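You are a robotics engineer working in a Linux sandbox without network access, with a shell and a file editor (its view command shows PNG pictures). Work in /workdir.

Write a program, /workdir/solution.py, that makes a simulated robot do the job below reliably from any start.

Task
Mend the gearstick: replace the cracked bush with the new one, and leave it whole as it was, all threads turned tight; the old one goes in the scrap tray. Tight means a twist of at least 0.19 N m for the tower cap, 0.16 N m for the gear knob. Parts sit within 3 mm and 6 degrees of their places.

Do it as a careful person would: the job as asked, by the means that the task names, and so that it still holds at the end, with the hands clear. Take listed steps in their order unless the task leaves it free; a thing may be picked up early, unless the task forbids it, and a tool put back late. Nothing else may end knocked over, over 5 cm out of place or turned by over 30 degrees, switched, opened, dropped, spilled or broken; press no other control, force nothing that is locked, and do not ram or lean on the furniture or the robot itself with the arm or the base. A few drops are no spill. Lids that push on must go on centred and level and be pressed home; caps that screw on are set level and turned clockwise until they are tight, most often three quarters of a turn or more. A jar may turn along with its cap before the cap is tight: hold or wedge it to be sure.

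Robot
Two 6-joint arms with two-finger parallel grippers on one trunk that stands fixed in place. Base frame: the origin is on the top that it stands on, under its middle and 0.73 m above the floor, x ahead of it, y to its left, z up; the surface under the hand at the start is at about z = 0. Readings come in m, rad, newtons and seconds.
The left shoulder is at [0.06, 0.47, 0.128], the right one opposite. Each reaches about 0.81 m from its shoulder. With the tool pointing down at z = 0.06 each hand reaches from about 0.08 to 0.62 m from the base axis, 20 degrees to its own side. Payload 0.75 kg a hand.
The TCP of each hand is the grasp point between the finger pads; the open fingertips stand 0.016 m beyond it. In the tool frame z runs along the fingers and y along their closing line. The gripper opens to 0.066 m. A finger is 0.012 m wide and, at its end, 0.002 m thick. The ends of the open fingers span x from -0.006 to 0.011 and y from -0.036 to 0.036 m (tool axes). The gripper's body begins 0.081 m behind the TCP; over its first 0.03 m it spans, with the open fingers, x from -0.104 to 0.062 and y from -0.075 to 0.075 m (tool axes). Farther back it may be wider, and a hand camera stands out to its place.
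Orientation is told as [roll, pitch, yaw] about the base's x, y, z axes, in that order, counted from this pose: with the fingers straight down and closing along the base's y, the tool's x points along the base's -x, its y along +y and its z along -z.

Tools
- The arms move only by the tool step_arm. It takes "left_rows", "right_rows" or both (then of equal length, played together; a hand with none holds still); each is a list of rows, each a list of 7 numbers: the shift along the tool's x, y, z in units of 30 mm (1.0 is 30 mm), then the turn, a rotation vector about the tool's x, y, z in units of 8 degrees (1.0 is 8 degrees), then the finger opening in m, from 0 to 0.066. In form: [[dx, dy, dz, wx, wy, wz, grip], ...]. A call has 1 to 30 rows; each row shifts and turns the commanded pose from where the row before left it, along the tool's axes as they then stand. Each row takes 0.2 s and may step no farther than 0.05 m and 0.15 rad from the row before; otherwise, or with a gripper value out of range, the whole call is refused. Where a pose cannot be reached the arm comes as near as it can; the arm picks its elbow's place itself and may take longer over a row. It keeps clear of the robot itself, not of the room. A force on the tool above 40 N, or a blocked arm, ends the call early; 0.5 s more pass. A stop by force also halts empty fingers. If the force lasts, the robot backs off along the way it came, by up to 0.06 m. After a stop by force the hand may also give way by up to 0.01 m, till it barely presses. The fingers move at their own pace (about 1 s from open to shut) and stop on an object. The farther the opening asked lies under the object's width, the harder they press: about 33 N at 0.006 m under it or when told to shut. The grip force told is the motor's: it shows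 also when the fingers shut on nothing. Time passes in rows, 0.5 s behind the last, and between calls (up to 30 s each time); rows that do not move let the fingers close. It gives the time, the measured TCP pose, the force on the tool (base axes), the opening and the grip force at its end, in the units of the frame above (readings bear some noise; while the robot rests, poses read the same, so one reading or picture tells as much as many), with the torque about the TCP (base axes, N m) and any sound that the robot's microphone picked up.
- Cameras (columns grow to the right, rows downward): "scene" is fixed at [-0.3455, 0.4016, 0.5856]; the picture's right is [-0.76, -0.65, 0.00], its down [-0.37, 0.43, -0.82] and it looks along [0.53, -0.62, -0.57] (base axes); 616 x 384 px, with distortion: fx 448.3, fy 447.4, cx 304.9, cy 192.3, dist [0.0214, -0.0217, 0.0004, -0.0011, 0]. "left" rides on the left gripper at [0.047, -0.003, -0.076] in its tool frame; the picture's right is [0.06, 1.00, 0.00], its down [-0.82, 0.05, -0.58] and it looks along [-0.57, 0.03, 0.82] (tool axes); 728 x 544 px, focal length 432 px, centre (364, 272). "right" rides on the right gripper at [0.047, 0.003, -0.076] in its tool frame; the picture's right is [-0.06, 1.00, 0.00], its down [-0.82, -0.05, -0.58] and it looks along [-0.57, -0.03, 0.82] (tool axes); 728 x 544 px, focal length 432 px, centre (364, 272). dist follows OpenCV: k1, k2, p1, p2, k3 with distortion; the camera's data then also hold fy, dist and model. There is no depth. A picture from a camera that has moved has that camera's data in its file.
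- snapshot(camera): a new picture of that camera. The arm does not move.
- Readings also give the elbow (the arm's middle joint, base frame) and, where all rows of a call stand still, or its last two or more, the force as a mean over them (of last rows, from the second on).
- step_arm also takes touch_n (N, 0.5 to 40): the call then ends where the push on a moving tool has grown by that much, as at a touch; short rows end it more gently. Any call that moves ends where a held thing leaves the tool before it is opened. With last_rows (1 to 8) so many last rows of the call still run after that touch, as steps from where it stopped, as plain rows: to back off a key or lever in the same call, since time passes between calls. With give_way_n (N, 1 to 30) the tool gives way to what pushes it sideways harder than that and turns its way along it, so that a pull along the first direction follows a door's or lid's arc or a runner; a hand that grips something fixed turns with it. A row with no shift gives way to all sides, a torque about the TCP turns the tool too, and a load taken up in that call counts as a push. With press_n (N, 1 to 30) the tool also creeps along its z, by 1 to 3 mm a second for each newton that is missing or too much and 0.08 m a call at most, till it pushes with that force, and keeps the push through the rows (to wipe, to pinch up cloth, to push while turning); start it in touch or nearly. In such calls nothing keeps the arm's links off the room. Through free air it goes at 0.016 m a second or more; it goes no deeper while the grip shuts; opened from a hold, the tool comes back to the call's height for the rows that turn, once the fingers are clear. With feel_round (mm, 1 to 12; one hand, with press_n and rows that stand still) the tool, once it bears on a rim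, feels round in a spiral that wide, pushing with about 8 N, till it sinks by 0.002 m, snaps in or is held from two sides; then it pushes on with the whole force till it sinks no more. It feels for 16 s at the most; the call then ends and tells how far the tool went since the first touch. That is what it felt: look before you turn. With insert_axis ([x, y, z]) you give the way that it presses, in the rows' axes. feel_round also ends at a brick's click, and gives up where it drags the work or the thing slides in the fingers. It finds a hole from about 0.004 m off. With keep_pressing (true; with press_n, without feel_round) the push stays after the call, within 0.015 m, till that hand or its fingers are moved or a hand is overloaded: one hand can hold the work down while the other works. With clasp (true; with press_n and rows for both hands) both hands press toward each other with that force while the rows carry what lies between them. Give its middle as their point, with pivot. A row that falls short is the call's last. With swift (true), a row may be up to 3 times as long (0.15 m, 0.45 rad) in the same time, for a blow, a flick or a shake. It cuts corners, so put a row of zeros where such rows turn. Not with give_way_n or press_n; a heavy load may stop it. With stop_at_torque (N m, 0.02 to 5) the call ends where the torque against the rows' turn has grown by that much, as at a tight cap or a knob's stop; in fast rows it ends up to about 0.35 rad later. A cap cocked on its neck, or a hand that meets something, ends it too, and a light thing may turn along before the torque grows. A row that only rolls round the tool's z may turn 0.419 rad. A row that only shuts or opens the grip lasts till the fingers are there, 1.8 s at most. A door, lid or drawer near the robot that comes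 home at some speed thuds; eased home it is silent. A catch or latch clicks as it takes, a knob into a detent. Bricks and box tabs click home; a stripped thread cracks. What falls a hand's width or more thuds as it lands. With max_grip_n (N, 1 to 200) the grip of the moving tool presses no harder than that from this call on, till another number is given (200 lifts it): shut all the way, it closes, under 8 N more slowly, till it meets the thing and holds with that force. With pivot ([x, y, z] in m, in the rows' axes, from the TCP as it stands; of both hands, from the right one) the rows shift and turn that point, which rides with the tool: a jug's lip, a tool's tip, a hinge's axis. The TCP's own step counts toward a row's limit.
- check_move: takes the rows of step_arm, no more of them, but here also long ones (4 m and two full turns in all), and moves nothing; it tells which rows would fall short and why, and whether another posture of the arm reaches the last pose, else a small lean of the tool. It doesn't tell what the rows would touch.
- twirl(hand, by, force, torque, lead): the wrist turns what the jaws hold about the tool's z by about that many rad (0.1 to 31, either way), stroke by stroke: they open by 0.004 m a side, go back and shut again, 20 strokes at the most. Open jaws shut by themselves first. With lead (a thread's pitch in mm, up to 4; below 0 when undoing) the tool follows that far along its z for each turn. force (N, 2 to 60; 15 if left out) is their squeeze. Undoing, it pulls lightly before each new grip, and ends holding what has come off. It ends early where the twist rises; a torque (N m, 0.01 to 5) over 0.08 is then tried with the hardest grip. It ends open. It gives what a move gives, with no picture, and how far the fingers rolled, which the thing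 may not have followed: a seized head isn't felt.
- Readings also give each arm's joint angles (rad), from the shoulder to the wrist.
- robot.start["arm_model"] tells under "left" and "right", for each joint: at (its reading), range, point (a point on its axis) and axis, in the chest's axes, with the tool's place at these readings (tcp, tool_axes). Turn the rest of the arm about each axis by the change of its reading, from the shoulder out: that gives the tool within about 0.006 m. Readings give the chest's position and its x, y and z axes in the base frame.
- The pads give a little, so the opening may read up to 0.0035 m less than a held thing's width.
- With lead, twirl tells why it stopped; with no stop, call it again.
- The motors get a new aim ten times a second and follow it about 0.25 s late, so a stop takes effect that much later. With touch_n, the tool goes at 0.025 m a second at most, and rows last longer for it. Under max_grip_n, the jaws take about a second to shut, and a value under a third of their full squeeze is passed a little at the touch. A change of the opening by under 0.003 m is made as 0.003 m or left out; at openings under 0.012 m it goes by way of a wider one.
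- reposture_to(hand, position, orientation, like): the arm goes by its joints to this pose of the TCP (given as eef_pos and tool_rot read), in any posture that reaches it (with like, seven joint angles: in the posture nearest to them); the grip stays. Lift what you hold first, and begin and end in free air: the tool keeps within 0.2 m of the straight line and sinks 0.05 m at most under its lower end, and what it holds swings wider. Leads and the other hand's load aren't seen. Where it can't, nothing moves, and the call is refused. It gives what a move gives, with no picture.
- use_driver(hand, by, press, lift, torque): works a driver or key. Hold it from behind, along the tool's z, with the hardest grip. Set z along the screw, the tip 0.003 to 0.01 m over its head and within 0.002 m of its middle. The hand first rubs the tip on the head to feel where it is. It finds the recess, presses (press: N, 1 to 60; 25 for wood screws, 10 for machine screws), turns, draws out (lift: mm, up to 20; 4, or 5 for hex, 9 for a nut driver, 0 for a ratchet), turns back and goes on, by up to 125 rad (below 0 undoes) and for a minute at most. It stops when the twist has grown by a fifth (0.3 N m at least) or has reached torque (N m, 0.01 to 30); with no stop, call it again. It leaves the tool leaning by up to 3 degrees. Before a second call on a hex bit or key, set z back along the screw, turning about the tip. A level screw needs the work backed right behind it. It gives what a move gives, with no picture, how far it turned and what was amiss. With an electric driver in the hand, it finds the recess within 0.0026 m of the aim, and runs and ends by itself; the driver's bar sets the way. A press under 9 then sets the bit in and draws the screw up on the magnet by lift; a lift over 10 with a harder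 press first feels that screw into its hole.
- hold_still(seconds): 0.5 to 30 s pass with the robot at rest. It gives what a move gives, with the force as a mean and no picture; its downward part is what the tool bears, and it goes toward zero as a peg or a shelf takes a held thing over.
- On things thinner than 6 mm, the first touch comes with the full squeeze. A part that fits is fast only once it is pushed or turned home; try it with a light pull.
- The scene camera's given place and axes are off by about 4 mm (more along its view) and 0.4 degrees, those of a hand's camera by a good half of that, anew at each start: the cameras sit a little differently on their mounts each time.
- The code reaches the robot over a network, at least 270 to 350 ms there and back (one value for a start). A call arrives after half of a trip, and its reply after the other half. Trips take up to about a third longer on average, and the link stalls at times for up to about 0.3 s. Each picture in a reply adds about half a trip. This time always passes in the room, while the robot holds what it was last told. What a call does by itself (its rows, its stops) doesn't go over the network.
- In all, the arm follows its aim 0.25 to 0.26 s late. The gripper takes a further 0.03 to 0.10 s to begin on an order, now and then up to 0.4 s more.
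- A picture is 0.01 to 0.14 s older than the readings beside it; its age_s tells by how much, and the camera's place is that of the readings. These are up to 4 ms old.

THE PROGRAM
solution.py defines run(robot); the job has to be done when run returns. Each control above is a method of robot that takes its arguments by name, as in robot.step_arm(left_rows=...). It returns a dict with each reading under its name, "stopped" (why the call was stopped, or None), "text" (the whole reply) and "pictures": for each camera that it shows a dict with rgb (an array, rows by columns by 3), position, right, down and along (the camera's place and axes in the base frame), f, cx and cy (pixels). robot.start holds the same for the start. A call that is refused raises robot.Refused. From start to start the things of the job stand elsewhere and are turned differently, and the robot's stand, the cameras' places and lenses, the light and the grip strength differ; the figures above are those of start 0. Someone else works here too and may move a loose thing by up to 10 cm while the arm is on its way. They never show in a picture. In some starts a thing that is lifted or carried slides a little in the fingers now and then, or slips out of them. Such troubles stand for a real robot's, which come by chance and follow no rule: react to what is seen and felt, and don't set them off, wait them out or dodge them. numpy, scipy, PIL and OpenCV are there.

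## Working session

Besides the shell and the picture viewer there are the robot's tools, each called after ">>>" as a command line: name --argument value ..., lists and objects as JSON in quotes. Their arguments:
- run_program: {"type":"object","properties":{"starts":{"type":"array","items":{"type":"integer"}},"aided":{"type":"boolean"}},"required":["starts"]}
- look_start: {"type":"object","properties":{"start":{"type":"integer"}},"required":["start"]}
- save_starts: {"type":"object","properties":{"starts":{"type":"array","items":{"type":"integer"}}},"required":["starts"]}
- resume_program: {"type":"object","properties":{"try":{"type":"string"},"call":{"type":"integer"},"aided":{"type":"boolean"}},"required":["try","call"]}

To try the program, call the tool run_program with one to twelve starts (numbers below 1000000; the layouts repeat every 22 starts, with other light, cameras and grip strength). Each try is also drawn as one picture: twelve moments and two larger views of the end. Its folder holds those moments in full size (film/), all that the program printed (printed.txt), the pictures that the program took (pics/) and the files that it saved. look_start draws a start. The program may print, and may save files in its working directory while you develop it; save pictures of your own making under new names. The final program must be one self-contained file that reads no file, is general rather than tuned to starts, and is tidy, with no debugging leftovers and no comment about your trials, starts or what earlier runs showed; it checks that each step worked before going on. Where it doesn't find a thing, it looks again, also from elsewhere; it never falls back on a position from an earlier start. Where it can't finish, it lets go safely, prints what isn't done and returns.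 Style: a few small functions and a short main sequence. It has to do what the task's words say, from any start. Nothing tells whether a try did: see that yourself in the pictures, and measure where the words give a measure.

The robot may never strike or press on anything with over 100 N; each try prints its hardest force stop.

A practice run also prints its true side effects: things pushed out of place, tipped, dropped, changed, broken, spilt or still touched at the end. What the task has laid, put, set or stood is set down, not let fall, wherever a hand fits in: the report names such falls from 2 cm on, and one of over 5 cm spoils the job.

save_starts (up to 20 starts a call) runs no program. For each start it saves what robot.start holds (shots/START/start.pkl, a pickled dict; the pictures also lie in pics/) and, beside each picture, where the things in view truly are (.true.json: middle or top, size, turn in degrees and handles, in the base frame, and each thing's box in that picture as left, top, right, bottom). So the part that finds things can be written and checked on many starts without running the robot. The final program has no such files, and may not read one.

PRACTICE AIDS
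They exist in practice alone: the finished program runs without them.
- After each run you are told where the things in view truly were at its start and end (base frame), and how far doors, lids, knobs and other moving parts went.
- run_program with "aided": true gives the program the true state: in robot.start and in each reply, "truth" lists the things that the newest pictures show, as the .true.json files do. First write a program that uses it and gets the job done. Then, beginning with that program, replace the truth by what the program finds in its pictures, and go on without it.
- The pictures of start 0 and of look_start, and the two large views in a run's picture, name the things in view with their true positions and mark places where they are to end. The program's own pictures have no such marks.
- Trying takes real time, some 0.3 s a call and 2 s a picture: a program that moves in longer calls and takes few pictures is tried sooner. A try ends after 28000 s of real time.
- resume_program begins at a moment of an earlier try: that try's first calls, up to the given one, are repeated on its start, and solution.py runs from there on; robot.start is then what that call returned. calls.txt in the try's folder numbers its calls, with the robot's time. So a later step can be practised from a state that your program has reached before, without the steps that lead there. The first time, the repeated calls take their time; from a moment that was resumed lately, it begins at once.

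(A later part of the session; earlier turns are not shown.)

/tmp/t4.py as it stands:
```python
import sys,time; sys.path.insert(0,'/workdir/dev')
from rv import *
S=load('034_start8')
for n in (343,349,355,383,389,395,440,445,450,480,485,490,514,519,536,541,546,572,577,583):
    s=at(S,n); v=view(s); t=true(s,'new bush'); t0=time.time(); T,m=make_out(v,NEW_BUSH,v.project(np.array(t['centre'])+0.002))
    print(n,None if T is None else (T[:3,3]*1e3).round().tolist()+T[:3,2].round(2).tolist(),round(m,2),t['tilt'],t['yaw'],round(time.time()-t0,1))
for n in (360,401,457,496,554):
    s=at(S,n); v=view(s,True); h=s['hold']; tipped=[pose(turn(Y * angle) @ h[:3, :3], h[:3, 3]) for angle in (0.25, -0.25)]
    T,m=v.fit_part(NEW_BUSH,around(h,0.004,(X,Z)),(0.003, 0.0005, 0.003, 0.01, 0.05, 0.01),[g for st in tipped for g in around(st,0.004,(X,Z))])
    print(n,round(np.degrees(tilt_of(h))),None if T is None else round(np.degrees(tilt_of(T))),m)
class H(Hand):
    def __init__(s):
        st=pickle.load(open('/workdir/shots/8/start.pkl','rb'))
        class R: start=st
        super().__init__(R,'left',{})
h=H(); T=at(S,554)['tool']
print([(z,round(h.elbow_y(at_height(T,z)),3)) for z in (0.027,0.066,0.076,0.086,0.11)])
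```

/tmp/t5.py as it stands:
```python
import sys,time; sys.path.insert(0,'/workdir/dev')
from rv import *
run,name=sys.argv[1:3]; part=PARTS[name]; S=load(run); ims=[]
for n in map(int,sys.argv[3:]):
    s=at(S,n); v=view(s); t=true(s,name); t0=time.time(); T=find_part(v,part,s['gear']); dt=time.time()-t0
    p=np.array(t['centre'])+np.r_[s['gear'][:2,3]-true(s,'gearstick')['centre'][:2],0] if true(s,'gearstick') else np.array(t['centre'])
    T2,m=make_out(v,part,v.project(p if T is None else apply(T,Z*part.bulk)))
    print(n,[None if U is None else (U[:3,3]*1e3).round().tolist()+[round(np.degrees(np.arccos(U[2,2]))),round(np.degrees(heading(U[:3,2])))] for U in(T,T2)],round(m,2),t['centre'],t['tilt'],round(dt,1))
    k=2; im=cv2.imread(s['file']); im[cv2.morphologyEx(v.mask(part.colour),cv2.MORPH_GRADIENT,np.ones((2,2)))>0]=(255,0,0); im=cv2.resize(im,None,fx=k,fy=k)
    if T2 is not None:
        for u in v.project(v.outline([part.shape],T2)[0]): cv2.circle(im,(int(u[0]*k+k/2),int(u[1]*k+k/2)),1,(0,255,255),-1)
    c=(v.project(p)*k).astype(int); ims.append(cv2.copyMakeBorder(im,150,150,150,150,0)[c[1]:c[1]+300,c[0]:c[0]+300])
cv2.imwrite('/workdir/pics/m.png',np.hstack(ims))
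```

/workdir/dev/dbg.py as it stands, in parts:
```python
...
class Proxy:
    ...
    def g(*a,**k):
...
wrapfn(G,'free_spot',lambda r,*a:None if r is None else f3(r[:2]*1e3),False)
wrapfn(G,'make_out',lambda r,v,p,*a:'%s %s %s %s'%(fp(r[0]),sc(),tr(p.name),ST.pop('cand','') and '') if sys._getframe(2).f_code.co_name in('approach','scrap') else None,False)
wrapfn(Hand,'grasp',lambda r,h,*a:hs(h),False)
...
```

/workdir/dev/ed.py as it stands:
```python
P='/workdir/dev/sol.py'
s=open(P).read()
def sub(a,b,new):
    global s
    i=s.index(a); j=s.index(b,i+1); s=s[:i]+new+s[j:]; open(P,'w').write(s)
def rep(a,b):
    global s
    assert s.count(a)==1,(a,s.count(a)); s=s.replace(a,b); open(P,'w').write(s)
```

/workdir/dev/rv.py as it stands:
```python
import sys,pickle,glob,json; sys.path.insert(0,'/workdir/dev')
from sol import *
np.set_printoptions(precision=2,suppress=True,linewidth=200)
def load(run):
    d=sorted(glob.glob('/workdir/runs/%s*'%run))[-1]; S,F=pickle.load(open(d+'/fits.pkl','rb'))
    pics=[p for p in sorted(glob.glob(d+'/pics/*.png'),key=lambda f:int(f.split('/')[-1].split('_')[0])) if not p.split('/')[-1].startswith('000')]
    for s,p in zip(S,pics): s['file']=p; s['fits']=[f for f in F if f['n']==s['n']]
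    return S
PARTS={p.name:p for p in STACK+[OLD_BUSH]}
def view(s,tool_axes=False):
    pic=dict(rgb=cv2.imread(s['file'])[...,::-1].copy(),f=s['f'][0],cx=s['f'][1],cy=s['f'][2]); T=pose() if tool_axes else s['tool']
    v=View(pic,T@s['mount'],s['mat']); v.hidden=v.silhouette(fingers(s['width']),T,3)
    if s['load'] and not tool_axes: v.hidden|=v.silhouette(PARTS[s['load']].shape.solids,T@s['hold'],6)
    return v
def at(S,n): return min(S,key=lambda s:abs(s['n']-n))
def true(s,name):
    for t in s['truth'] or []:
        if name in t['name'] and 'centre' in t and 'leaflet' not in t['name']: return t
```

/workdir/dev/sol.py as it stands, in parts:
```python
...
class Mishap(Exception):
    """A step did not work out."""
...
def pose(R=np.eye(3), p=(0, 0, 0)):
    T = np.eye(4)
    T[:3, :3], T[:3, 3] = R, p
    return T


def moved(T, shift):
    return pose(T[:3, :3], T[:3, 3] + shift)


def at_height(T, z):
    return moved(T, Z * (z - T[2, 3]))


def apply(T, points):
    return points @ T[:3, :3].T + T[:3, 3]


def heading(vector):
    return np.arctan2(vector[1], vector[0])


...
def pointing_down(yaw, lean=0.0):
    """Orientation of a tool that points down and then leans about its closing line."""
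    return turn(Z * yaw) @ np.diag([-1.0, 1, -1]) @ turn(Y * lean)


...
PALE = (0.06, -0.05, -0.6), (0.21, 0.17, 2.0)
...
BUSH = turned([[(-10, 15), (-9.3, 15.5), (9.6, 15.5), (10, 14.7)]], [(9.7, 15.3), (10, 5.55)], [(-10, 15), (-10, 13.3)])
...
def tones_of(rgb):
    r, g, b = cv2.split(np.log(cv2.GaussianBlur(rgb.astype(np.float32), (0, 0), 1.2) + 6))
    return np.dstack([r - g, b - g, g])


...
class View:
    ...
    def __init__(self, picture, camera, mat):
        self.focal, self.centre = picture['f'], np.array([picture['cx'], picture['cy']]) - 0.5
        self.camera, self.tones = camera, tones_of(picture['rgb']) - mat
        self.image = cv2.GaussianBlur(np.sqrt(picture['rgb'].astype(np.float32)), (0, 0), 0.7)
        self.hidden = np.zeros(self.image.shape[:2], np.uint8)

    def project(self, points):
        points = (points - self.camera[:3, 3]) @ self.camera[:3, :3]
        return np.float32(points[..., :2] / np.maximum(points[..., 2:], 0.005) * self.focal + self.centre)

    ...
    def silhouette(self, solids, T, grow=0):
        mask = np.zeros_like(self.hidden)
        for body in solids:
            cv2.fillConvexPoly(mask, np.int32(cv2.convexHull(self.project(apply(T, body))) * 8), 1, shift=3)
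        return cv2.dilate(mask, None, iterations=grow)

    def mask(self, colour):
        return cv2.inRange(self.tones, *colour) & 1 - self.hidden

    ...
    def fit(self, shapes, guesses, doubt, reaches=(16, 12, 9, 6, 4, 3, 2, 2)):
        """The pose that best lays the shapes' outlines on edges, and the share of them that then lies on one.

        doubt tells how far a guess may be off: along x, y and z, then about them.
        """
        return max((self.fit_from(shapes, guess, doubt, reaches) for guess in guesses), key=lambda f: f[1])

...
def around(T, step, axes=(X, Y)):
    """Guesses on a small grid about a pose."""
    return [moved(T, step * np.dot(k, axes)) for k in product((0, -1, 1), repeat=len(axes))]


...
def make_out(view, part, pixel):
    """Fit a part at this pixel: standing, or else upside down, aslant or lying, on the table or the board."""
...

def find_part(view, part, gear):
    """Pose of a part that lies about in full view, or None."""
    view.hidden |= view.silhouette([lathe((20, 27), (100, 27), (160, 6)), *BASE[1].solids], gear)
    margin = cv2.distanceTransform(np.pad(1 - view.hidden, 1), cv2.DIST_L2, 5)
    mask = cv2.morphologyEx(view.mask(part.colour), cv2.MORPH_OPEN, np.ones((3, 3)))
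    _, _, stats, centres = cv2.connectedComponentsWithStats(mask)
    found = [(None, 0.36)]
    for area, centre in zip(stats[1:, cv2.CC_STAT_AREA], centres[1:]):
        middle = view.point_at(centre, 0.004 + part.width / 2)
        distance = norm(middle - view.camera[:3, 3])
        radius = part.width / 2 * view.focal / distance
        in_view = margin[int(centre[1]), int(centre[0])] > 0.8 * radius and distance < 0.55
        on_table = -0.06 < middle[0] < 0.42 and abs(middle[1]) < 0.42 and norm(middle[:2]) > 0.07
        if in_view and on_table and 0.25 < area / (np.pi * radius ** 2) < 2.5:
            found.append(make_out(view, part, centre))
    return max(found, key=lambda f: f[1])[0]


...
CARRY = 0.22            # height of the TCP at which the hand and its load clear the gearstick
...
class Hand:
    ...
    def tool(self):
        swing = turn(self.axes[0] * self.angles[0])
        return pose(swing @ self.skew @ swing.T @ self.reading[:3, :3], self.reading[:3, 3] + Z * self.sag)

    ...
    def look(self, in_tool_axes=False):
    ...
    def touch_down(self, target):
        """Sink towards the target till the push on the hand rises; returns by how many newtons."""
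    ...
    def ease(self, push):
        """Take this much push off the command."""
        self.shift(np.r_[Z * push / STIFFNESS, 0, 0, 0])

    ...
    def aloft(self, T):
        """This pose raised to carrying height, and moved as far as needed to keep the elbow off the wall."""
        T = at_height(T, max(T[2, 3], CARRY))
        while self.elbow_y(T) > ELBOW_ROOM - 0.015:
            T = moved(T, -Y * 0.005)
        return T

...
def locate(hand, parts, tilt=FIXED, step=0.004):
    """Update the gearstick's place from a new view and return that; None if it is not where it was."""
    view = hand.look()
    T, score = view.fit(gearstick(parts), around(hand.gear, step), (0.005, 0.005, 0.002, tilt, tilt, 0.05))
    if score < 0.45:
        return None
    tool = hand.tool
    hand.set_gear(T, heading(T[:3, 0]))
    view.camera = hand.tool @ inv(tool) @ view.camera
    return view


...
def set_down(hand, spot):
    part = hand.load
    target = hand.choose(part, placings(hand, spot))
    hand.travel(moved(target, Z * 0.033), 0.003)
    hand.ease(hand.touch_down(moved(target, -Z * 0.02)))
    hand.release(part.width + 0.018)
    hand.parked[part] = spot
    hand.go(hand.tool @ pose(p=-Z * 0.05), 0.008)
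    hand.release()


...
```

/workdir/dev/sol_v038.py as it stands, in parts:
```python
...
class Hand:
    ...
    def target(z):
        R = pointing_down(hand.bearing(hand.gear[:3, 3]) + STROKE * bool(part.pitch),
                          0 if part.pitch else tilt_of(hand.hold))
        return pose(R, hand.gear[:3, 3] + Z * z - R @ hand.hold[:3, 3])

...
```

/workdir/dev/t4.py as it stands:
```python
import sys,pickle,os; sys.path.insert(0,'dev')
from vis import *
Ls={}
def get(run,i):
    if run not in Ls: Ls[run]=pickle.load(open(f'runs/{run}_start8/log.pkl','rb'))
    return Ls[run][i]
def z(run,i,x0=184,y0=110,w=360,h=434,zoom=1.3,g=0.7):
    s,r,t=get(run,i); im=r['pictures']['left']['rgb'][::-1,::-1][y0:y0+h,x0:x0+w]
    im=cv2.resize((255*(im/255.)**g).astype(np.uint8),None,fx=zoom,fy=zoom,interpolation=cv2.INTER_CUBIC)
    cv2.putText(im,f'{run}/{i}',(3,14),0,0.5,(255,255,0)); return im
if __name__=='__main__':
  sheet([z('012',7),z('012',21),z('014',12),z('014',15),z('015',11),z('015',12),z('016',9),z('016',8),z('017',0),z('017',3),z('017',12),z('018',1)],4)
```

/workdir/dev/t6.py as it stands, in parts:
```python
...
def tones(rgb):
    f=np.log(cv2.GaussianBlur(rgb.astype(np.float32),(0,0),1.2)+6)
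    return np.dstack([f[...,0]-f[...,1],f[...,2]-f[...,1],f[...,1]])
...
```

```bash
cd /workdir/dev; cat > /tmp/c.py <<'EOF'
import sys,glob,os; sys.path.insert(0,'/workdir/dev')
from rv import *
# colour statistics of the new bush / cap in survey views, over many runs
for d in sorted(glob.glob('/workdir/runs/03[4-9]*')):
    run=os.path.basename(d); S=load(run); out=[]
    for side in ('left','right'):
        m=[s['mat'] for s in S if s['side']==side]
        out.append('%s mat%s'%(side[0],np.round(m[-1],2)))
    for s in S:
        t=true(s,'new bush'); g=true(s,'gearstick')
        if t and g and s['side']=='left' and s['gear'] is not None and s['tool'][2,3]>0.3 and t['centre'][2]<0.03 and not s['load']:
            v=view(s); p=np.array(t['centre'])+np.r_[s['gear'][:2,3]-g['centre'][:2],0]
            T,sc=v.fit([BUSH],around(pose(p=p),0.006),(0.01,0.01,0.003,.05,.05,.05))
            A=cv2.erode(v.silhouette(BUSH.solids,T),None)>v.hidden
            if sc>0.6 and A.sum()>400:
                rgb=cv2.imread(s['file'])[A]
                out.append('share %.2f sat %.2f rg%s bg%s'%(v.mask(PALE)[A].mean(),(rgb.min(1)>248).mean(),np.percentile(v.tones[A,0],(15,50,85)).round(2),np.percentile(v.tones[A,1],(15,50,85)).round(2))); break
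    print(run,*out)
EOF
python3 /tmp/c.py
```

```text
034_start4 l mat[-0.08 -0.14  5.06] r mat[-0.12 -0.14  5.  ]
034_start8 l mat[-0.08 -0.16  4.83] r mat[-0.04 -0.2   4.89] share 0.70 sat 0.01 rg[0.13 0.15 0.22] bg[-0.06  0.03  0.07]
035_start10 l mat[-0.15 -0.09  4.77] r mat[-0.12 -0.13  5.05] share 0.77 sat 0.01 rg[0.14 0.15 0.23] bg[-0.07  0.05  0.07]
035_start6 l mat[-0.07 -0.17  4.94] r mat[-0.09 -0.15  5.04]
035_start8 l mat[-0.08 -0.16  4.83] r mat[-0.04 -0.2   4.89] share 0.83 sat 0.00 rg[0.12 0.13 0.14] bg[0.   0.04 0.06]
036_start1 l mat[-0.06 -0.17  4.89] r mat[-0.08 -0.13  4.87] share 0.86 sat 0.00 rg[0.07 0.08 0.19] bg[-0.03  0.08  0.09]
036_start13 l mat[-0.06 -0.17  4.89] r mat[-0.08 -0.13  4.87] share 0.86 sat 0.00 rg[0.07 0.08 0.19] bg[-0.03  0.08  0.09]
036_start3 l mat[-0.12 -0.14  5.16] r mat[-0.1  -0.16  5.07] share 0.85 sat 0.07 rg[0.12 0.14 0.19] bg[-0.03  0.05  0.07]
036_start8 l mat[-0.08 -0.16  4.83] r mat[-0.04 -0.2   4.89] share 0.84 sat 0.00 rg[0.12 0.12 0.19] bg[0.02 0.06 0.07]
037_start13 l mat[-0.06 -0.17  4.89] r mat[-0.08 -0.13  4.87] share 0.85 sat 0.00 rg[0.11 0.12 0.2 ] bg[-0.04  0.08  0.09]
037_start5 l mat[-0.08 -0.18  4.91] r mat[-0.11 -0.18  4.77] share 0.84 sat 0.00 rg[0.12 0.14 0.16] bg[0.   0.06 0.08]
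037_start7 l mat[-0.16 -0.07  5.1 ] r mat[-0.11 -0.13  4.97] share 0.86 sat 0.67 rg[0.16 0.16 0.18] bg[-0.02  0.06  0.07]
037_start8 l mat[-0.08 -0.16  4.83] r mat[-0.04 -0.2   4.89] share 0.88 sat 0.00 rg[0.12 0.13 0.16] bg[0.04 0.06 0.07]
038_start11 l mat[-0.07 -0.16  4.72] r mat[-0.06 -0.17  4.85] share 0.87 sat 0.00 rg[0.1  0.12 0.14] bg[-0.03  0.06  0.09]
038_start12 l mat[-0.02 -0.2   4.87] r mat[-0.15 -0.12  4.87] share 0.73 sat 0.00 rg[0.06 0.12 0.22] bg[-0.05  0.07  0.1 ]
038_start14 l mat[-0.07 -0.2   4.88] r mat[-0.14 -0.15  4.89] share 0.95 sat 0.00 rg[0.13 0.13 0.14] bg[0.06 0.07 0.08]
038_start15 l mat[-0.11 -0.1   4.92] r mat[-0.1  -0.13  5.01] share 0.92 sat 0.00 rg[0.13 0.13 0.15] bg[0.05 0.07 0.07]
038_start16 l mat[-0.13 -0.12  4.84] r mat[-0.13 -0.11  5.06] share 0.84 sat 0.01 rg[0.14 0.14 0.18] bg[-0.03  0.09  0.09]
038_start9 l mat[-0.07 -0.11  4.99] r mat[-0.08 -0.12  4.96] share 0.89 sat 0.00 rg[0.1  0.1  0.15] bg[0.02 0.08 0.08]
039_start17 l mat[-0.04 -0.14  5.2 ] r mat[-0.11 -0.09  5.04] share 0.15 sat 0.78 rg[0.04 0.04 0.08] bg[0.08 0.13 0.13]
039_start18 l mat[-0.15 -0.1   4.94] r mat[-0.15 -0.12  4.8 ] share 0.91 sat 0.00 rg[0.13 0.13 0.14] bg[0.04 0.06 0.06]
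039_start19 l mat[-0.1  -0.15  4.86] r mat[-0.14 -0.11  5.07] share 0.96 sat 0.00 rg[0.11 0.12 0.13] bg[0.03 0.08 0.1 ]
039_start20 l mat[-0.12 -0.12  4.87] r mat[-0.1  -0.19  4.91] share 0.91 sat 0.00 rg[0.13 0.13 0.15] bg[0.04 0.07 0.07]
```

```bash
cd /workdir; n=$(grep -m1 "put_on gear knob" runs/039_start18/log.txt | awk '{print $1}'); dev/R 039_start18 $n $((n+45)) 'free_spot|twists|locate|is_plain|height_on' 170; echo; n=$(grep -m1 "spring is not in" runs/039_start20/log.txt | awk '{print $1}'); dev/R 039_start20 $((n-8)) $((n+40)) 'free_spot|twists|is_plain' 170
```

```text
786 put_on gear knob
789 find_part gear knob [400.1 83.9 24.3] ax[3.6 1.8 -86.0] TRUE [412,76,19] t180 
789 pick_up gear knob left
791 choose wrist4 lean0
795 find_part gear knob [408.7 77.0 23.6] ax[1.6 -0.6 -88.3] TRUE [412,76,19] t180 
797 choose wrist3 lean-37
802 make_out [414.9 87.5 22.8] ax[-0.9 2.6 -87.2] sc0.78 c0.92 TRUE [412,76,19] t180 
804 choose wrist2 lean-37
806 make_out [416.4 87.1 22.6] ax[1.6 0.2 -88.3] sc0.91 c0.93 TRUE [412,76,19] t180 
814 go miss [1.0 -1.1 1.9]
816 grasp l p[413.0 90.5 27.1] w36.7 Fz-0 Mz0.05 q7 -0.21
818 check_hold [-2.6 -0.1 6.4] tilt141.7 sc0.78 c0.93 l p[411.8 91.7 62.7] w36.7 Fz-6 Mz-0.06 q7 -0.12 TRUE [413,78,56] t179
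818 set_down left
822 choose wrist151 lean37

557 grasp l p[220.8 193.9 19.7] w17.2 Fz3 Mz-0.03 q7 0.07
559 check_hold [-1.3 0.1 10.9] tilt2.5 sc0.83 c0.83 l p[220.4 194.0 57.4] w17.2 Fz-5 Mz0.07 q7 0.06 TRUE [217,191,46] t0
559 lower_onto_lever spring left
562 INJECTED DROP
563 MISHAP the spring is not in the fingers
563 let_go left
567 put_on spring
570 locate sc0.82 g[135.5 -11.2] yaw-0.2 sag-0.8 TRUE [130,-14,31] t0
570 height_on_lever spring None sc0.40 TRUE [691,445,9] t90
573 find_part spring None TRUE [691,445,9] t90 
576 find_part spring None TRUE [691,445,9] t90 
579 find_part spring None TRUE [691,445,9] t90 
581 find_part spring None TRUE [691,445,9] t90 
586 find_part spring None 
589 find_part spring None 
592 find_part spring None 
594 find_part spring None 
594 MISHAP the spring is not to be seen
594 put_on spring
599 locate sc0.81 g[135.6 -11.3] yaw-0.2 sag-1.2 TRUE [130,-14,31] t0
599 height_on_lever spring None sc0.41 
602 find_part spring None 
```

```bash
cd /workdir; dev/R 039_start18 830 905 'free_spot|twists|locate|is_plain|height_on|touch|put_on|pick_up' 150; echo; dev/R 039_start19 840 1010 'free_spot|twists|locate|is_plain|height_on|touch|put_on|pick_up|slide' 150 | sed -n '/INJECT/,$p' | head -40
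```

```text
847 find_part gear knob [270.7 66.5 15.2] ax[-9.3 -68.9 18.8] TRUE [278,65,18] t74 
849 choose wrist77 lean0
854 find_part gear knob [273.4 65.3 21.7] ax[-6.0 -73.3 15.5] TRUE [278,65,18] t74 
855 choose wrist146 lean37
860 make_out None sc0.44 c0.97 TRUE [278,65,18] t74 
860 MISHAP the gear knob is not as it was seen
866 find_part gear knob [270.8 67.9 16.5] ax[-8.7 -71.8 15.9] TRUE [278,65,18] t74 
868 choose wrist77 lean0
873 find_part gear knob [273.5 65.2 21.9] ax[-6.4 -73.4 15.3] TRUE [278,65,18] t74 
874 choose wrist145 lean37
878 make_out None sc0.25 c0.97 TRUE [278,65,18] t74 
878 MISHAP the gear knob is not as it was seen
884 find_part gear knob [271.2 67.3 15.4] ax[-11.0 -62.8 24.5] TRUE [278,65,18] t74 
886 choose wrist77 lean0
891 find_part gear knob [273.4 65.3 21.6] ax[-6.0 -73.3 15.6] TRUE [278,65,18] t74 
892 choose wrist146 lean37
896 make_out None sc0.25 c0.97 TRUE [278,65,18] t74 
896 MISHAP the gear knob is not as it was seen
902 find_part gear knob [271.8 66.4 15.0] ax[-10.7 -62.1 25.5] TRUE [278,65,18] t74 
904 choose wrist77 lean0

904 INJECTED DROP
905 MISHAP the gear knob is not in the fingers
905 let_go left
915 find_part gear knob [171.5 17.3 33.4] ax[1.1 -0.2 88.9] TRUE [180,19,35] t0 
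917 choose wrist91 lean37
922 find_part gear knob [181.1 11.3 42.3] ax[3.5 2.0 86.0] TRUE [180,19,35] t0 
923 choose wrist75 lean37
929 make_out [178.5 12.2 41.6] ax[3.5 0.6 86.5] sc0.88 c0.96 TRUE [180,19,35] t0 
934 grasp l p[183.2 12.6 48.1] w36.6 Fz-0 Mz-0.03 q7 0.87
936 check_hold [-1.0 0.1 8.0] tilt34.1 sc0.73 c0.92 l p[183.0 13.9 84.0] w36.6 Fz-6 Mz-0.02 q7 0.93 TRUE [180,19,71] t0
936 set_down left
940 choose wrist53 lean34
961 !! None ['left hand out of reach,approached as far as the arm can: row 5 (row 5: joint 5 at its end (1 is at the shoulder); short by 0.008 m and 0
962 !! None ['left hand out of reach,approached as far as the arm can: row 1 (row 1: joint 5 at its end (1 is at the shoulder); short by 0.018 m and 0
963 !! None ['left hand out of reach,approached as far as the arm can: row 1 (row 1: joint 5 at its end (1 is at the shoulder); short by 0.013 m and 0
964 !! None ['left hand out of reach,approached as far as the arm can: row 1 (row 1: joint 5 at its end (1 is at the shoulder); short by 0.013 m and 0
965 !! None ['left hand out of reach,approached as far as the arm can: row 1 (row 1: joint 5 at its end (1 is at the shoulder); short by 0.012 m and 0
966 !! None ['left hand out of reach,approached as far as the arm can: row 1 (row 1: joint 5 at its end (1 is at the shoulder); short by 0.029 m and 0
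966 MISHAP the left hand did not get where it was sent
967 !! None ['left hand out of reach,approached as far as the arm can: row 1 (row 1: joint 5 at its end (1 is at the shoulder); short by 0.017 m and 0
968 !! None ['left hand out of reach,approached as far as the arm can: row 1 (row 1: joint 5 at its end (1 is at the shoulder); short by 0.017 m and 0
969 !! None ['left hand out of reach,approached as far as the arm can: row 1 (row 1: joint 5 at its end (1 is at the shoulder); short by 0.02 m and 0.
970 !! None ['left hand out of reach,approached as far as the arm can: row 1 (row 1: joint 5 at its end (1 is at the shoulder); short by 0.013 m and 0
971 !! None ['left hand out of reach,approached as far as the arm can: row 1 (row 1: joint 5 at its end (1 is at the shoulder); short by 0.017 m and 0
972 !! None ['left hand out of reach,approached as far as the arm can: row 1 (row 1: joint 5 at its end (1 is at the shoulder); short by 0.012 m and 0
972 MISHAP the left hand did not get where it was sent
973 !! None ['left hand out of reach,approached as far as the arm can: row 1 (row 1: joint 5 at its end (1 is at the shoulder); short by 0.013 m and 0
974 !! None ['left hand out of reach,approached as far as the arm can: row 1 (row 1: joint 5 at its end (1 is at the shoulder); short by 0.013 m and 0
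979 find_part gear knob [223.5 51.3 19.3] ax[0.6 1.0 88.8] TRUE [231,52,19] t0 
981 choose wrist9 lean0
986 find_part gear knob [226.5 50.7 22.4] ax[-1.4 1.1 88.2] TRUE [231,52,19] t0 
987 choose wrist8 lean0
989 make_out [226.9 50.2 22.6] ax[-1.6 1.3 87.9] sc0.83 c0.96 TRUE [231,52,19] t0 
993 grasp l p[227.3 50.6 30.7] w36.5 Fz3 Mz-0.04 q7 0.04
995 check_hold [0.0 -0.2 8.3] tilt-0.2 sc0.94 c0.97 l p[225.8 51.1 65.9] w36.5 Fz-7 Mz-0.13 q7 0.04 TRUE [230,53,54] t1
995 lower_onto_lever gear knob left
1000 check_hold [0.2 -0.1 11.8] tilt-0.4 sc0.94 c0.98 l p[119.7 -13.5 207.7] w36.5 Fz4 Mz0.06 q7 2.78 TRUE [126,-10,192] t1
```

```bash
cd /workdir; python3 /tmp/t5.py 039_start18 "gear knob" 854 860 878; cp pics/m.png pics/m1.png; dev/V 039_start18 860 -c 1 -s 0.55; python3 -c "
import cv2,numpy as np
a=cv2.imread('pics/m1.png');b=cv2.imread('pics/m.png');b=cv2.resize(b,(400,300));cv2.imwrite('pics/m.png',np.hstack([a,b]))"; grep "out of reach" runs/039_start19/log.txt | head -1 | cut -c1-500;  dev/R 039_start19 936 962 'free_spot|reach' 250
```

```text
854 [[273.0, 65.0, 22.0, 75, -96], [273.0, 65.0, 22.0, 74, -96]] 0.71 [0.278, 0.065, 0.018] 74 1.5
860 [[289.0, 71.0, 25.0, 79, -94], [289.0, 71.0, 25.0, 79, -95]] 0.84 [0.278, 0.065, 0.018] 74 1.5
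878 [[288.0, 70.0, 26.0, 79, -95], [288.0, 70.0, 26.0, 79, -95]] 0.83 [0.278, 0.065, 0.018] 74 1.4
 961  1486  !! None ['left hand out of reach, approached as far as the arm can: row 5 (row 5: joint 5 at its end (1 is at the shoulder); short by 0.008 m and 0.0 rad)']
936 check_hold [-1.0 0.1 8.0] tilt34.1 sc0.73 c0.92 l p[183.0 13.9 84.0] w36.6 Fz-6 Mz-0.02 q7 0.93 TRUE [180,19,71] t0
936 set_down left
940 choose wrist53 lean34
956 touch_down 6 to 6 l p[232.7 46.1 30.7] w36.5 Fz9 Mz-0.27 q7 0.61 | 53.6/1 53.2/2 51.3/3 46.2/2 44.0/1 41.8/3 37.6/3 36.4/1 33.4/2 31.1/3 30.7/9
```

View /workdir/pics/m.png

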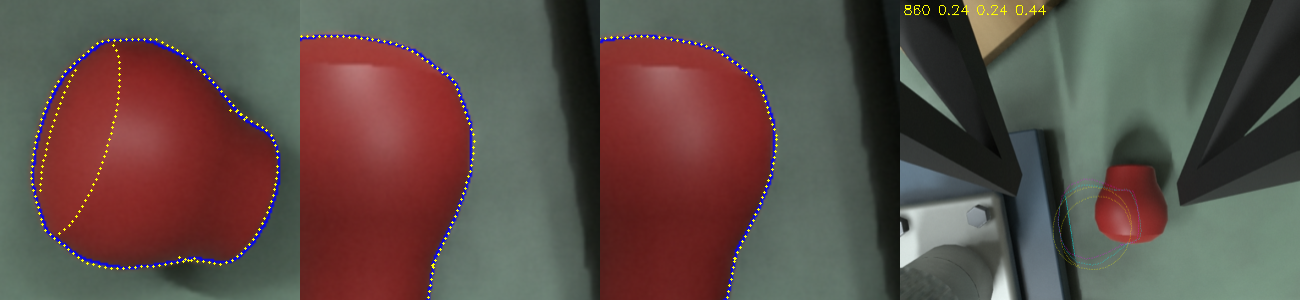

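```bash
cd /workdir/dev; cat > /tmp/e.py <<'EOF'
from ed import *
rep('''        self.camera, self.tones = camera, tones_of(picture['rgb']) - mat
''','''        self.camera, self.tones = camera, tones_of(picture['rgb']) - mat
        glare = (picture['rgb'].max(2) > 250) & (picture['rgb'].min(2) > 215)
        self.tones[glare] = np.mean(PALE, 0)        # overexposed white has lost the camera's colour cast
''')
rep('''def find_part(view, part, gear):
    """Pose of a part that lies about in full view, or None."""
''','''def find_part(view, part, gear, expected=None):
    """Pose of a part that lies about in full view or where it is expected, or None."""
''')
rep('''    found = [(None, 0.36)]
''','''    found = [(None, 0.36) if expected is None else make_out(view, part, view.project(apply(expected, Z * part.bulk)))]
''')
rep('''        if in_view and on_table and 0.25''','''        wanted = expected is None or norm(middle - expected[:3, 3]) < 0.04
        if in_view and on_table and wanted and 0.25''')
rep('''        view = hand.look()
        before, (place, _) = place, make_out(view, part, view.project(apply(place, Z * part.bulk)))
''','''        before, place = place, find_part(hand.look(), part, hand.gear, place)
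''')
rep('''        """This pose raised to carrying height, and moved as far as needed to keep the elbow off the wall."""
        T = at_height(T, max(T[2, 3], CARRY))
''','''        """This pose set upright at carrying height, and moved as far as needed to keep the elbow off the wall."""
        T = at_height(pose(pointing_down(heading(T[:3, 1]) - np.pi / 2), T[:3, 3]), max(T[2, 3], CARRY))
''')
rep('''    hand.ease(hand.touch_down(moved(target, -Z * 0.02)))
''','''    hand.ease(hand.touch_down(moved(target, -Z * 0.02)))
    if hand.tool[2, 3] > target[2, 3] + 0.023:
        raise Mishap(f'the place for the {part.name} is taken')
''')
EOF
PYTHONPATH=. python3 /tmp/e.py; python3 /tmp/t5.py 039_start17 "new bush" 356 359 364; sed -i "s/in('approach','scrap')/=='scrap'/" dbg.py; ./mk 3
```

```text
356 [[138.0, 224.0, 23.0, 6, 68], [138.0, 224.0, 23.0, 6, 68]] 0.82 [0.136, 0.225, 0.019] 0 1.2
359 [[132.0, 224.0, 19.0, 15, -3], [132.0, 224.0, 19.0, 15, -4]] 0.77 [0.136, 0.225, 0.019] 0 1.0
364 [[139.0, 223.0, 21.0, 10, 131], [140.0, 223.0, 14.0, 9, 120]] 0.75 [0.136, 0.225, 0.019] 0 2.3
```

>>> run_program --starts '[17,21,40,45]' --aided true

```text
start 17: the program ran to its end; ended at 1432 s after 869 calls; force stops 0; side effects: gl gaiter on the floor; picture: runs/040_start17/film.png
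truly, at the start (base frame, m): gearstick middle [0.18, 0.035, 0.031], turned -90.0 degrees; gear lever rod middle [0.18, 0.035, 0.093], turned -90.0 degrees; new bush middle [0.136, 0.225, 0.019], turned -45.0 degrees; lever gaiter middle [0.18, 0.035, 0.113], turned -90.0 degrees; tower cap middle [0.18, 0.035, 0.077], turned -90.0 degrees; gear knob middle [0.18, 0.035, 0.169], turned -90.0 degrees; scrap tray top [0.187, -0.178, 0.004], turned 62.0 degrees; scrap tray middle [0.187, -0.178, 0.018], turned -118.0 degrees; gearstick leaflet middle [0.544, 0.071, 0.133], turned -111.0 degrees; spare parts board middle [0.212, 0.264, 0.005], turned -114.0 degrees; yellow test lead middle [0.353, -0.43, 0.003]; yellow plug middle [0.509, -0.41, 0.007], turned 90.0 degrees; red test lead middle [0.353, 0.5, 0.003]; red plug middle [0.509, 0.48, 0.007], turned 90.0 degrees
truly, at the end (base frame, m): gearstick middle [0.18, 0.036, 0.031], turned -90.0 degrees; gear lever rod middle [0.18, 0.036, 0.093], turned -90.0 degrees; tower cap middle [0.18, 0.036, 0.077], turned 129.0 degrees; gear knob middle [0.294, 0.073, 0.019], turned -133.0 degrees; cracked bush middle [0.197, -0.167, 0.014], turned -108.0 degrees; scrap tray top [0.187, -0.178, 0.004], turned 62.0 degrees; spare parts board middle [0.212, 0.264, 0.005], turned -114.0 degrees; yellow test lead middle [0.353, -0.43, 0.003]; blue test lead middle [0.353, -0.49, 0.003]; scrap tray middle [0.187, -0.178, 0.018], turned -118.0 degrees; red test lead middle [0.353, 0.5, 0.003]; yellow plug middle [0.509, -0.41, 0.007], turned 90.0 degrees; green test lead middle [0.353, 0.56, 0.003]; yellow plug middle [0.509, -0.45, 0.007], turned 90.0 degrees; blue plug middle [0.509, -0.47, 0.007], turned 90.0 degrees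; red plug middle [0.509, 0.48, 0.007], turned 90.0 degrees
Trouble (take off the gaiter): the gaiter is not in the fingers
Trouble (put on the new bush): the new bush is not in the fingers
Trouble (put on the spring): the spring is not in the fingers
Trouble (put on the gaiter): the gaiter is not to be seen
Trouble (put on the gaiter): the gaiter is not to be seen
Trouble (put on the gaiter): the gaiter is not to be seen
Trouble (put on the gaiter): the gaiter is not to be seen
Trouble (put on the gaiter): the gaiter is not to be seen
Trouble (put on the gaiter): the gaiter is not to be seen
Trouble (put on the gaiter): the gaiter is not to be seen
Trouble (put on the gaiter): the gaiter is not to be seen
Not done: put on the gaiter, put on the gear knob

start 21: the program ran to its end; ended at 1723 s after 1192 calls; force stops 0; side effects: none; picture: runs/040_start21/film.png
truly, at the start (base frame, m): gearstick middle [0.18, 0.035, 0.031], turned -90.0 degrees; new bush middle [0.177, 0.195, 0.019], turned -112.0 degrees; lever gaiter middle [0.18, 0.035, 0.113], turned -90.0 degrees; tower cap middle [0.18, 0.035, 0.077], turned -90.0 degrees; gear knob middle [0.18, 0.035, 0.169], turned -90.0 degrees; scrap tray top [0.198, -0.151, 0.004], turned 80.0 degrees; gearstick leaflet middle [0.528, -0.04, 0.133], turned -92.0 degrees; scrap tray middle [0.198, -0.151, 0.018], turned -100.0 degrees; spare parts board middle [0.128, 0.261, 0.005], turned -87.0 degrees; yellow test lead middle [0.353, -0.43, 0.003]; yellow plug middle [0.509, -0.41, 0.007], turned 90.0 degrees; red test lead middle [0.353, 0.5, 0.003]; yellow plug middle [0.509, -0.45, 0.007], turned 90.0 degrees; blue test lead middle [0.353, -0.49, 0.003]
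truly, at the end (base frame, m): gearstick middle [0.18, 0.035, 0.031], turned -90.0 degrees; gear lever rod middle [0.18, 0.035, 0.093], turned -92.0 degrees; lever gaiter middle [0.18, 0.036, 0.113], turned -142.0 degrees; tower cap middle [0.18, 0.035, 0.077], turned 136.0 degrees; gear knob middle [0.18, 0.035, 0.169], turned 4.0 degrees; cracked bush middle [0.203, -0.129, 0.014], turned -93.0 degrees; scrap tray top [0.198, -0.15, 0.004], turned 80.0 degrees; yellow test lead middle [0.353, -0.43, 0.003]; spare parts board middle [0.128, 0.261, 0.005], turned -87.0 degrees; blue test lead middle [0.353, -0.49, 0.003]; red test lead middle [0.353, 0.5, 0.003]; scrap tray middle [0.198, -0.15, 0.018], turned -100.0 degrees; yellow plug middle [0.509, -0.41, 0.007], turned 90.0 degrees; green test lead middle [0.353, 0.56, 0.003]; yellow plug middle [0.509, -0.45, 0.007], turned 90.0 degrees; blue plug middle [0.509, -0.47, 0.007], turned 90.0 degrees
Trouble (take off the gaiter): the gaiter is not in the fingers
Trouble (take off the spring): the spring is not in the fingers
Trouble (put on the new bush): the new bush is not on its seat
Trouble (put on the spring): the spring has slid in the fingers
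Trouble (put on the gaiter): the gaiter cannot be made out in the fingers
Trouble (put on the gear knob): the gear knob is not in the fingers
The gearstick is mended.

start 40: the program ran to its end; ended at 1634 s after 996 calls; force stops 0; side effects: none; picture: runs/040_start40/film.png
truly, at the start (base frame, m): gearstick middle [0.18, 0.035, 0.031], turned -90.0 degrees; new bush middle [0.164, 0.25, 0.019], turned -163.0 degrees; lever gaiter middle [0.18, 0.035, 0.113], turned -90.0 degrees; tower cap middle [0.18, 0.035, 0.077], turned -90.0 degrees; gear knob middle [0.18, 0.035, 0.169], turned -90.0 degrees; gearstick leaflet middle [0.53, 0.084, 0.133], turned -72.0 degrees; spare parts board middle [0.216, 0.276, 0.005], turned -60.0 degrees; scrap tray middle [0.081, -0.245, 0.018], turned -90.0 degrees; yellow test lead middle [0.353, -0.43, 0.003]
truly, at the end (base frame, m): gearstick middle [0.179, 0.036, 0.031], turned -90.0 degrees; gear lever rod middle [0.179, 0.036, 0.093], turned -90.0 degrees; lever gaiter middle [0.179, 0.036, 0.113], turned -174.0 degrees; tower cap middle [0.179, 0.036, 0.077], turned 117.0 degrees; gear knob middle [0.445, 0.263, 0.018], turned 0.0 degrees; cracked bush middle [0.088, -0.216, 0.014], turned -77.0 degrees; scrap tray top [0.081, -0.245, 0.004], turned 90.0 degrees; spare parts board middle [0.216, 0.276, 0.005], turned -60.0 degrees; yellow test lead middle [0.353, -0.43, 0.003]; red test lead middle [0.353, 0.5, 0.003]; blue test lead middle [0.353, -0.49, 0.003]; scrap tray middle [0.081, -0.245, 0.018], turned -90.0 degrees; green test lead middle [0.353, 0.56, 0.003]; yellow plug middle [0.509, -0.41, 0.007], turned 90.0 degrees; yellow plug middle [0.509, -0.45, 0.007], turned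 90.0 degrees; red plug middle [0.509, 0.48, 0.007], turned 90.0 degrees
Trouble (take off the gaiter): stopped in row 2 (left hand): the held thing left the tool; the commanded pose is now the measured one
Trouble (put on the tower cap): stopped in row 3 (left hand): the held thing left the tool; the commanded pose is now the measured one
Trouble (put on the tower cap): the tower cap is not in the fingers
Trouble (put on the gaiter): the gaiter is not in the fingers
Trouble (put on the gaiter): stopped in row 5 (left hand): the held thing left the tool; the commanded pose is now the measured one
Trouble (put on the gear knob): the gear knob is not in the fingers
Trouble (put on the gear knob): stopped in row 5 (left hand): the held thing left the tool; the commanded pose is now the measured one
Trouble (put on the gear knob): the gear knob is not to be seen
Trouble (put on the gear knob): the gear knob is not to be seen
Trouble (put on the gear knob): the gear knob is not to be seen
Trouble (put on the gear knob): the gear knob is not to be seen
Trouble (put on the gear knob): the gear knob is not to be seen
Trouble (put on the gear knob): the gear knob is not to be seen
Not done: put on the gear knob

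start 45: the program ran to its end; ended at 1284 s after 827 calls; force stops 0; side effects: none; picture: runs/040_start45/film.png
truly, at the start (base frame, m): gearstick middle [0.18, 0.035, 0.031], turned -90.0 degrees; gear lever rod middle [0.18, 0.035, 0.093], turned -90.0 degrees; new bush middle [0.17, 0.272, 0.019], turned 97.0 degrees; lever gaiter middle [0.18, 0.035, 0.113], turned -90.0 degrees; tower cap middle [0.18, 0.035, 0.077], turned -90.0 degrees; gear knob middle [0.18, 0.035, 0.169], turned -90.0 degrees; scrap tray top [0.192, -0.195, 0.004], turned 119.0 degrees; gearstick leaflet middle [0.519, 0.127, 0.133], turned -75.0 degrees; scrap tray middle [0.192, -0.195, 0.018], turned -61.0 degrees; yellow test lead middle [0.353, -0.43, 0.003]; spare parts board middle [0.138, 0.259, 0.005], turned -69.0 degrees; yellow plug middle [0.509, -0.41, 0.007], turned 90.0 degrees; yellow plug middle [0.509, -0.45, 0.007], turned 90.0 degrees; blue test lead middle [0.353, -0.49, 0.003]; blue plug middle [0.509, -0.47, 0.007], turned 90.0 degrees; red test lead middle [0.353, 0.5, 0.003]
truly, at the end (base frame, m): gearstick middle [0.18, 0.035, 0.031], turned -90.0 degrees; gear lever rod middle [0.18, 0.035, 0.093], turned -90.0 degrees; new bush middle [0.18, 0.035, 0.064], turned 114.0 degrees; lever spring middle [0.18, 0.036, 0.082], turned -91.0 degrees; lever gaiter middle [0.291, 0.085, 0.019], turned -74.0 degrees; gear knob middle [0.459, -0.094, 0.018], turned 25.0 degrees; cracked bush middle [0.181, -0.191, 0.014], turned -106.0 degrees; scrap tray top [0.192, -0.195, 0.004], turned 119.0 degrees; yellow test lead middle [0.353, -0.43, 0.003]; spare parts board middle [0.138, 0.259, 0.005], turned -69.0 degrees; scrap tray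 middle [0.192, -0.195, 0.018], turned -61.0 degrees; blue test lead middle [0.353, -0.49, 0.003]; yellow plug middle [0.509, -0.41, 0.007], turned 90.0 degrees; yellow plug middle [0.509, -0.45, 0.007], turned 90.0 degrees; gearstick leaflet middle [0.519, 0.127, 0.133], turned -75.0 degrees; blue plug middle [0.509, -0.47, 0.007], turned 90.0 degrees
Trouble (take off the gear knob): the gear knob is not in the fingers
Trouble (put on the new bush): the new bush is not in the fingers
Trouble (put on the tower cap): the tower cap is not in the fingers
Trouble (put on the tower cap): the tower cap is not as it was seen
Trouble (put on the tower cap): the tower cap is not as it was seen
Trouble (put on the tower cap): the right hand has no room
Trouble (put on the tower cap): the tower cap is not as it was seen
Trouble (put on the tower cap): the tower cap is not to be seen
Trouble (put on the tower cap): the tower cap is not as it was seen
Trouble (put on the tower cap): the tower cap is not as it was seen
Not done: put on the tower cap, put on the gaiter, put on the gear knob
```

```bash
cd /workdir; sed -E 's/  */ /g' runs/040_start40/log.txt | grep -vE "free_spot|choose|locate|twists" | grep -B3 -A0 "MISHAP stopped" | grep -v "!!" | cut -c1-170; grep -E "height_on|find_part" runs/040_start40/log.txt | sed -E 's/  */ /g' | grep -E "gaiter|knob|cap" | awk '$1>560' | cut -c1-120 | head -24
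```

```text
 131 212 height_on_lever gaiter -0.0 sc0.85 c0.95 TRUE [180, 35, 113] t0
 139 223 grasp l p[174.2 37.1 109.1] w51.0 Fz3 Mz0.05 q7 -0.06
 140 226 MISHAP stopped in row 2 (left hand): the held thing left the tool; the commanded pose is now the measured one
--
 453 680 find_part tower cap [75.4 133.6 23.3] ax[-0.0 0.3 89.7] TRUE [82, 132, 23] t0 
 457 689 grasp l p[75.9 133.1 32.3] w51.9 Fz5 Mz0.06 q7 -0.66
 458 691 MISHAP stopped in row 3 (left hand): the held thing left the tool; the commanded pose is now the measured one
--
 698 1039 check_hold [0.5 -0.0 0.3] tilt-1.4 sc0.89 c0.95 l p[370.7 123.4 55.9] w36.5 Fz-5 Mz-0.14 q7 -0.01 TRUE [373, 124, 55] t0
 698 1039 lower_onto_lever gaiter left
 700 1046 MISHAP stopped in row 5 (left hand): the held thing left the tool; the commanded pose is now the measured one
--
 822 1248 check_hold [-0.3 -0.1 7.3] tilt-36.1 sc0.83 c0.94 l p[372.9 54.0 67.3] w36.0 Fz-5 Mz-0.07 q7 1.14 TRUE [365, 52, 52] t74
 822 1248 set_down left
 824 1253 MISHAP stopped in row 5 (left hand): the held thing left the tool; the commanded pose is now the measured one
 640 941 height_on_lever tower cap 0.3 sc0.62 c0.89 TRUE [179, 36, 77] t0
 641 941 height_on_lever gaiter None sc0.16 TRUE [286, 116, 19] t0
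 643 946 find_part gaiter [275.2 122.1 23.2] ax[-1.2 4.7 85.2] TRUE [286, 116, 19] t0 
 650 956 find_part gaiter [282.0 116.5 19.9] ax[0.4 -0.8 89.1] TRUE [286, 116, 19] t0 
 656 966 find_part gaiter [282.3 116.2 19.9] ax[0.2 -0.9 89.1] TRUE [286, 116, 19] t0 
 674 1001 height_on_lever gaiter None sc0.17 TRUE [373, 123, 19] t0
 676 1004 find_part gaiter [360.5 129.6 24.2] ax[-5.0 4.3 83.4] TRUE [373, 123, 19] t0 
 683 1015 find_part gaiter [369.6 123.5 21.1] ax[0.6 -0.4 89.3] TRUE [373, 123, 19] t0 
 686 1019 find_part gaiter [369.7 123.3 20.6] ax[0.5 -0.6 89.2] TRUE [373, 123, 19] t0 
 706 1054 height_on_lever gaiter None sc0.17 TRUE [313, 91, 19] t0
 708 1057 find_part gaiter [295.7 95.1 26.2] ax[-21.5 -5.4 67.7] TRUE [313, 91, 19] t0 
 715 1068 find_part gaiter [308.9 90.9 21.2] ax[0.3 -0.8 89.1] TRUE [313, 91, 19] t0 
 722 1083 find_part gaiter [309.5 90.7 20.6] ax[0.5 -0.1 89.5] TRUE [313, 91, 19] t0 
 766 1151 height_on_lever gaiter 0.1 sc0.84 c0.94 TRUE [179, 36, 113] t0
 767 1151 height_on_lever gear knob None sc0.09 TRUE [295, 54, 19] t0
 769 1156 find_part gear knob [286.9 57.3 18.3] ax[-0.8 1.0 88.7] TRUE [295, 54, 19] t0 
 776 1166 find_part gear knob [291.4 54.8 23.0] ax[-1.2 -1.7 87.9] TRUE [295, 54, 19] t0 
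 782 1175 find_part gear knob [291.1 54.2 22.8] ax[-1.2 -1.6 88.0] TRUE [295, 54, 19] t0 
 799 1210 height_on_lever gear knob None sc0.10 TRUE [366, 51, 18] t74
 801 1213 find_part gear knob [358.4 53.6 15.1] ax[58.6 27.6 13.8] TRUE [366, 51, 18] t74 
 807 1223 find_part gear knob [362.8 52.1 21.6] ax[54.5 31.1 15.5] TRUE [366, 51, 18] t74 
 813 1234 find_part gear knob [371.4 51.0 28.8] ax[53.3 31.6 16.6] TRUE [366, 51, 18] t74 
 831 1264 height_on_lever gear knob None sc0.10 TRUE [445, 263, 18] t74
 833 1268 find_part gear knob None TRUE [445, 263, 18] t74 
```

```bash
cd /workdir; n=$(grep -m1 "tower cap is not in" runs/040_start45/log.txt | awk '{print $1}'); dev/R 040_start45 $((n-5)) $((n+75)) 'free_spot|twists|is_plain|locate|put_on|pick_up|let_go' 150 | head -30; dev/R 040_start21 0 2000 'zzz' 150 >/dev/null; sed -E 's/  */ /g' runs/040_start21/log.txt | grep -vE "free_spot|choose|locate|twists|is_plain" | grep -B3 -E "MISHAP.*(made out|seat)" | cut -c1-200
```

```text
507 check_hold [-1.4 -0.0 10.3] tilt0.2 sc0.74 c0.85 l p[295.0 162.4 72.1] w51.8 Fz-6 Mz0.07 q7 0.16 TRUE [292,161,60] t0
507 lower_onto_lever tower cap left
510 INJECTED DROP
511 MISHAP the tower cap is not in the fingers
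517 height_on_lever tower cap None sc0.34 TRUE [308,421,23] t180
519 find_part tower cap None TRUE [308,421,23] t180 
522 find_part tower cap None TRUE [308,421,23] t180 
525 find_part tower cap None TRUE [308,421,23] t180 
527 find_part tower cap None TRUE [308,421,23] t180 
532 find_part tower cap None TRUE [308,421,23] t180 
535 find_part tower cap [10.3 -395.5 26.0] ax[-43.3 46.3 -4.7] TRUE [308,421,23] t180 
559 choose wrist-4 lean17 short22
562 !! None ["right hand out of reach,approached as far as the arm can: row 4 (row 4: the arm would meet the robot's body; short by 0.008 m and 0.017 
563 !! None ["right hand out of reach,approached as far as the arm can: row 1 (row 1: the arm would meet the robot's body; short by 0.006 m and 0.017 
564 find_part tower cap None TRUE [308,421,23] t180 
564 MISHAP the tower cap is not as it was seen
570 height_on_lever tower cap None sc0.32 TRUE [308,421,23] t180
572 find_part tower cap None TRUE [308,421,23] t180 
575 find_part tower cap None TRUE [308,421,23] t180 
578 find_part tower cap None TRUE [308,421,23] t180 
580 find_part tower cap None TRUE [308,421,23] t180 
585 find_part tower cap None TRUE [308,421,23] t180 
 416 634 check_hold [-0.5 -0.0 10.7] tilt5.7 sc0.96 c0.83 l p[181.8 43.3 220.6] w30.5 Fz-5 Mz-0.01 q7 -0.00 TRUE [179, 35, 210] t5
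 416 634 set_down left
 429 653 touch_down 10 to 1 l p[180.7 223.7 30.8] w30.5 Fz14 Mz0.02 q7 0.06 | 50.3/3 47.2/4 44.0/4 41.3/4 38.3/3 36.4/4 33.3/4 31.3/7 30.8/14
 433 659 MISHAP the new bush is not on its seat
--
 767 1134 find_part gaiter [268.3 89.9 22.1] ax[57.2 21.2 -23.8] TRUE [265, 84, 16] t114 
 772 1145 find_part gaiter [268.0 89.9 22.3] ax[57.5 21.0 -23.6] TRUE [265, 84, 16] t114 
 778 1159 grasp l p[266.6 90.2 28.5] w36.8 Fz-0 Mz0.02 q7 0.95
 780 1160 MISHAP the gaiter cannot be made out in the fingers
 780 1160 let_go left
 782 1164 MISHAP the gaiter cannot be made out in the fingers
```

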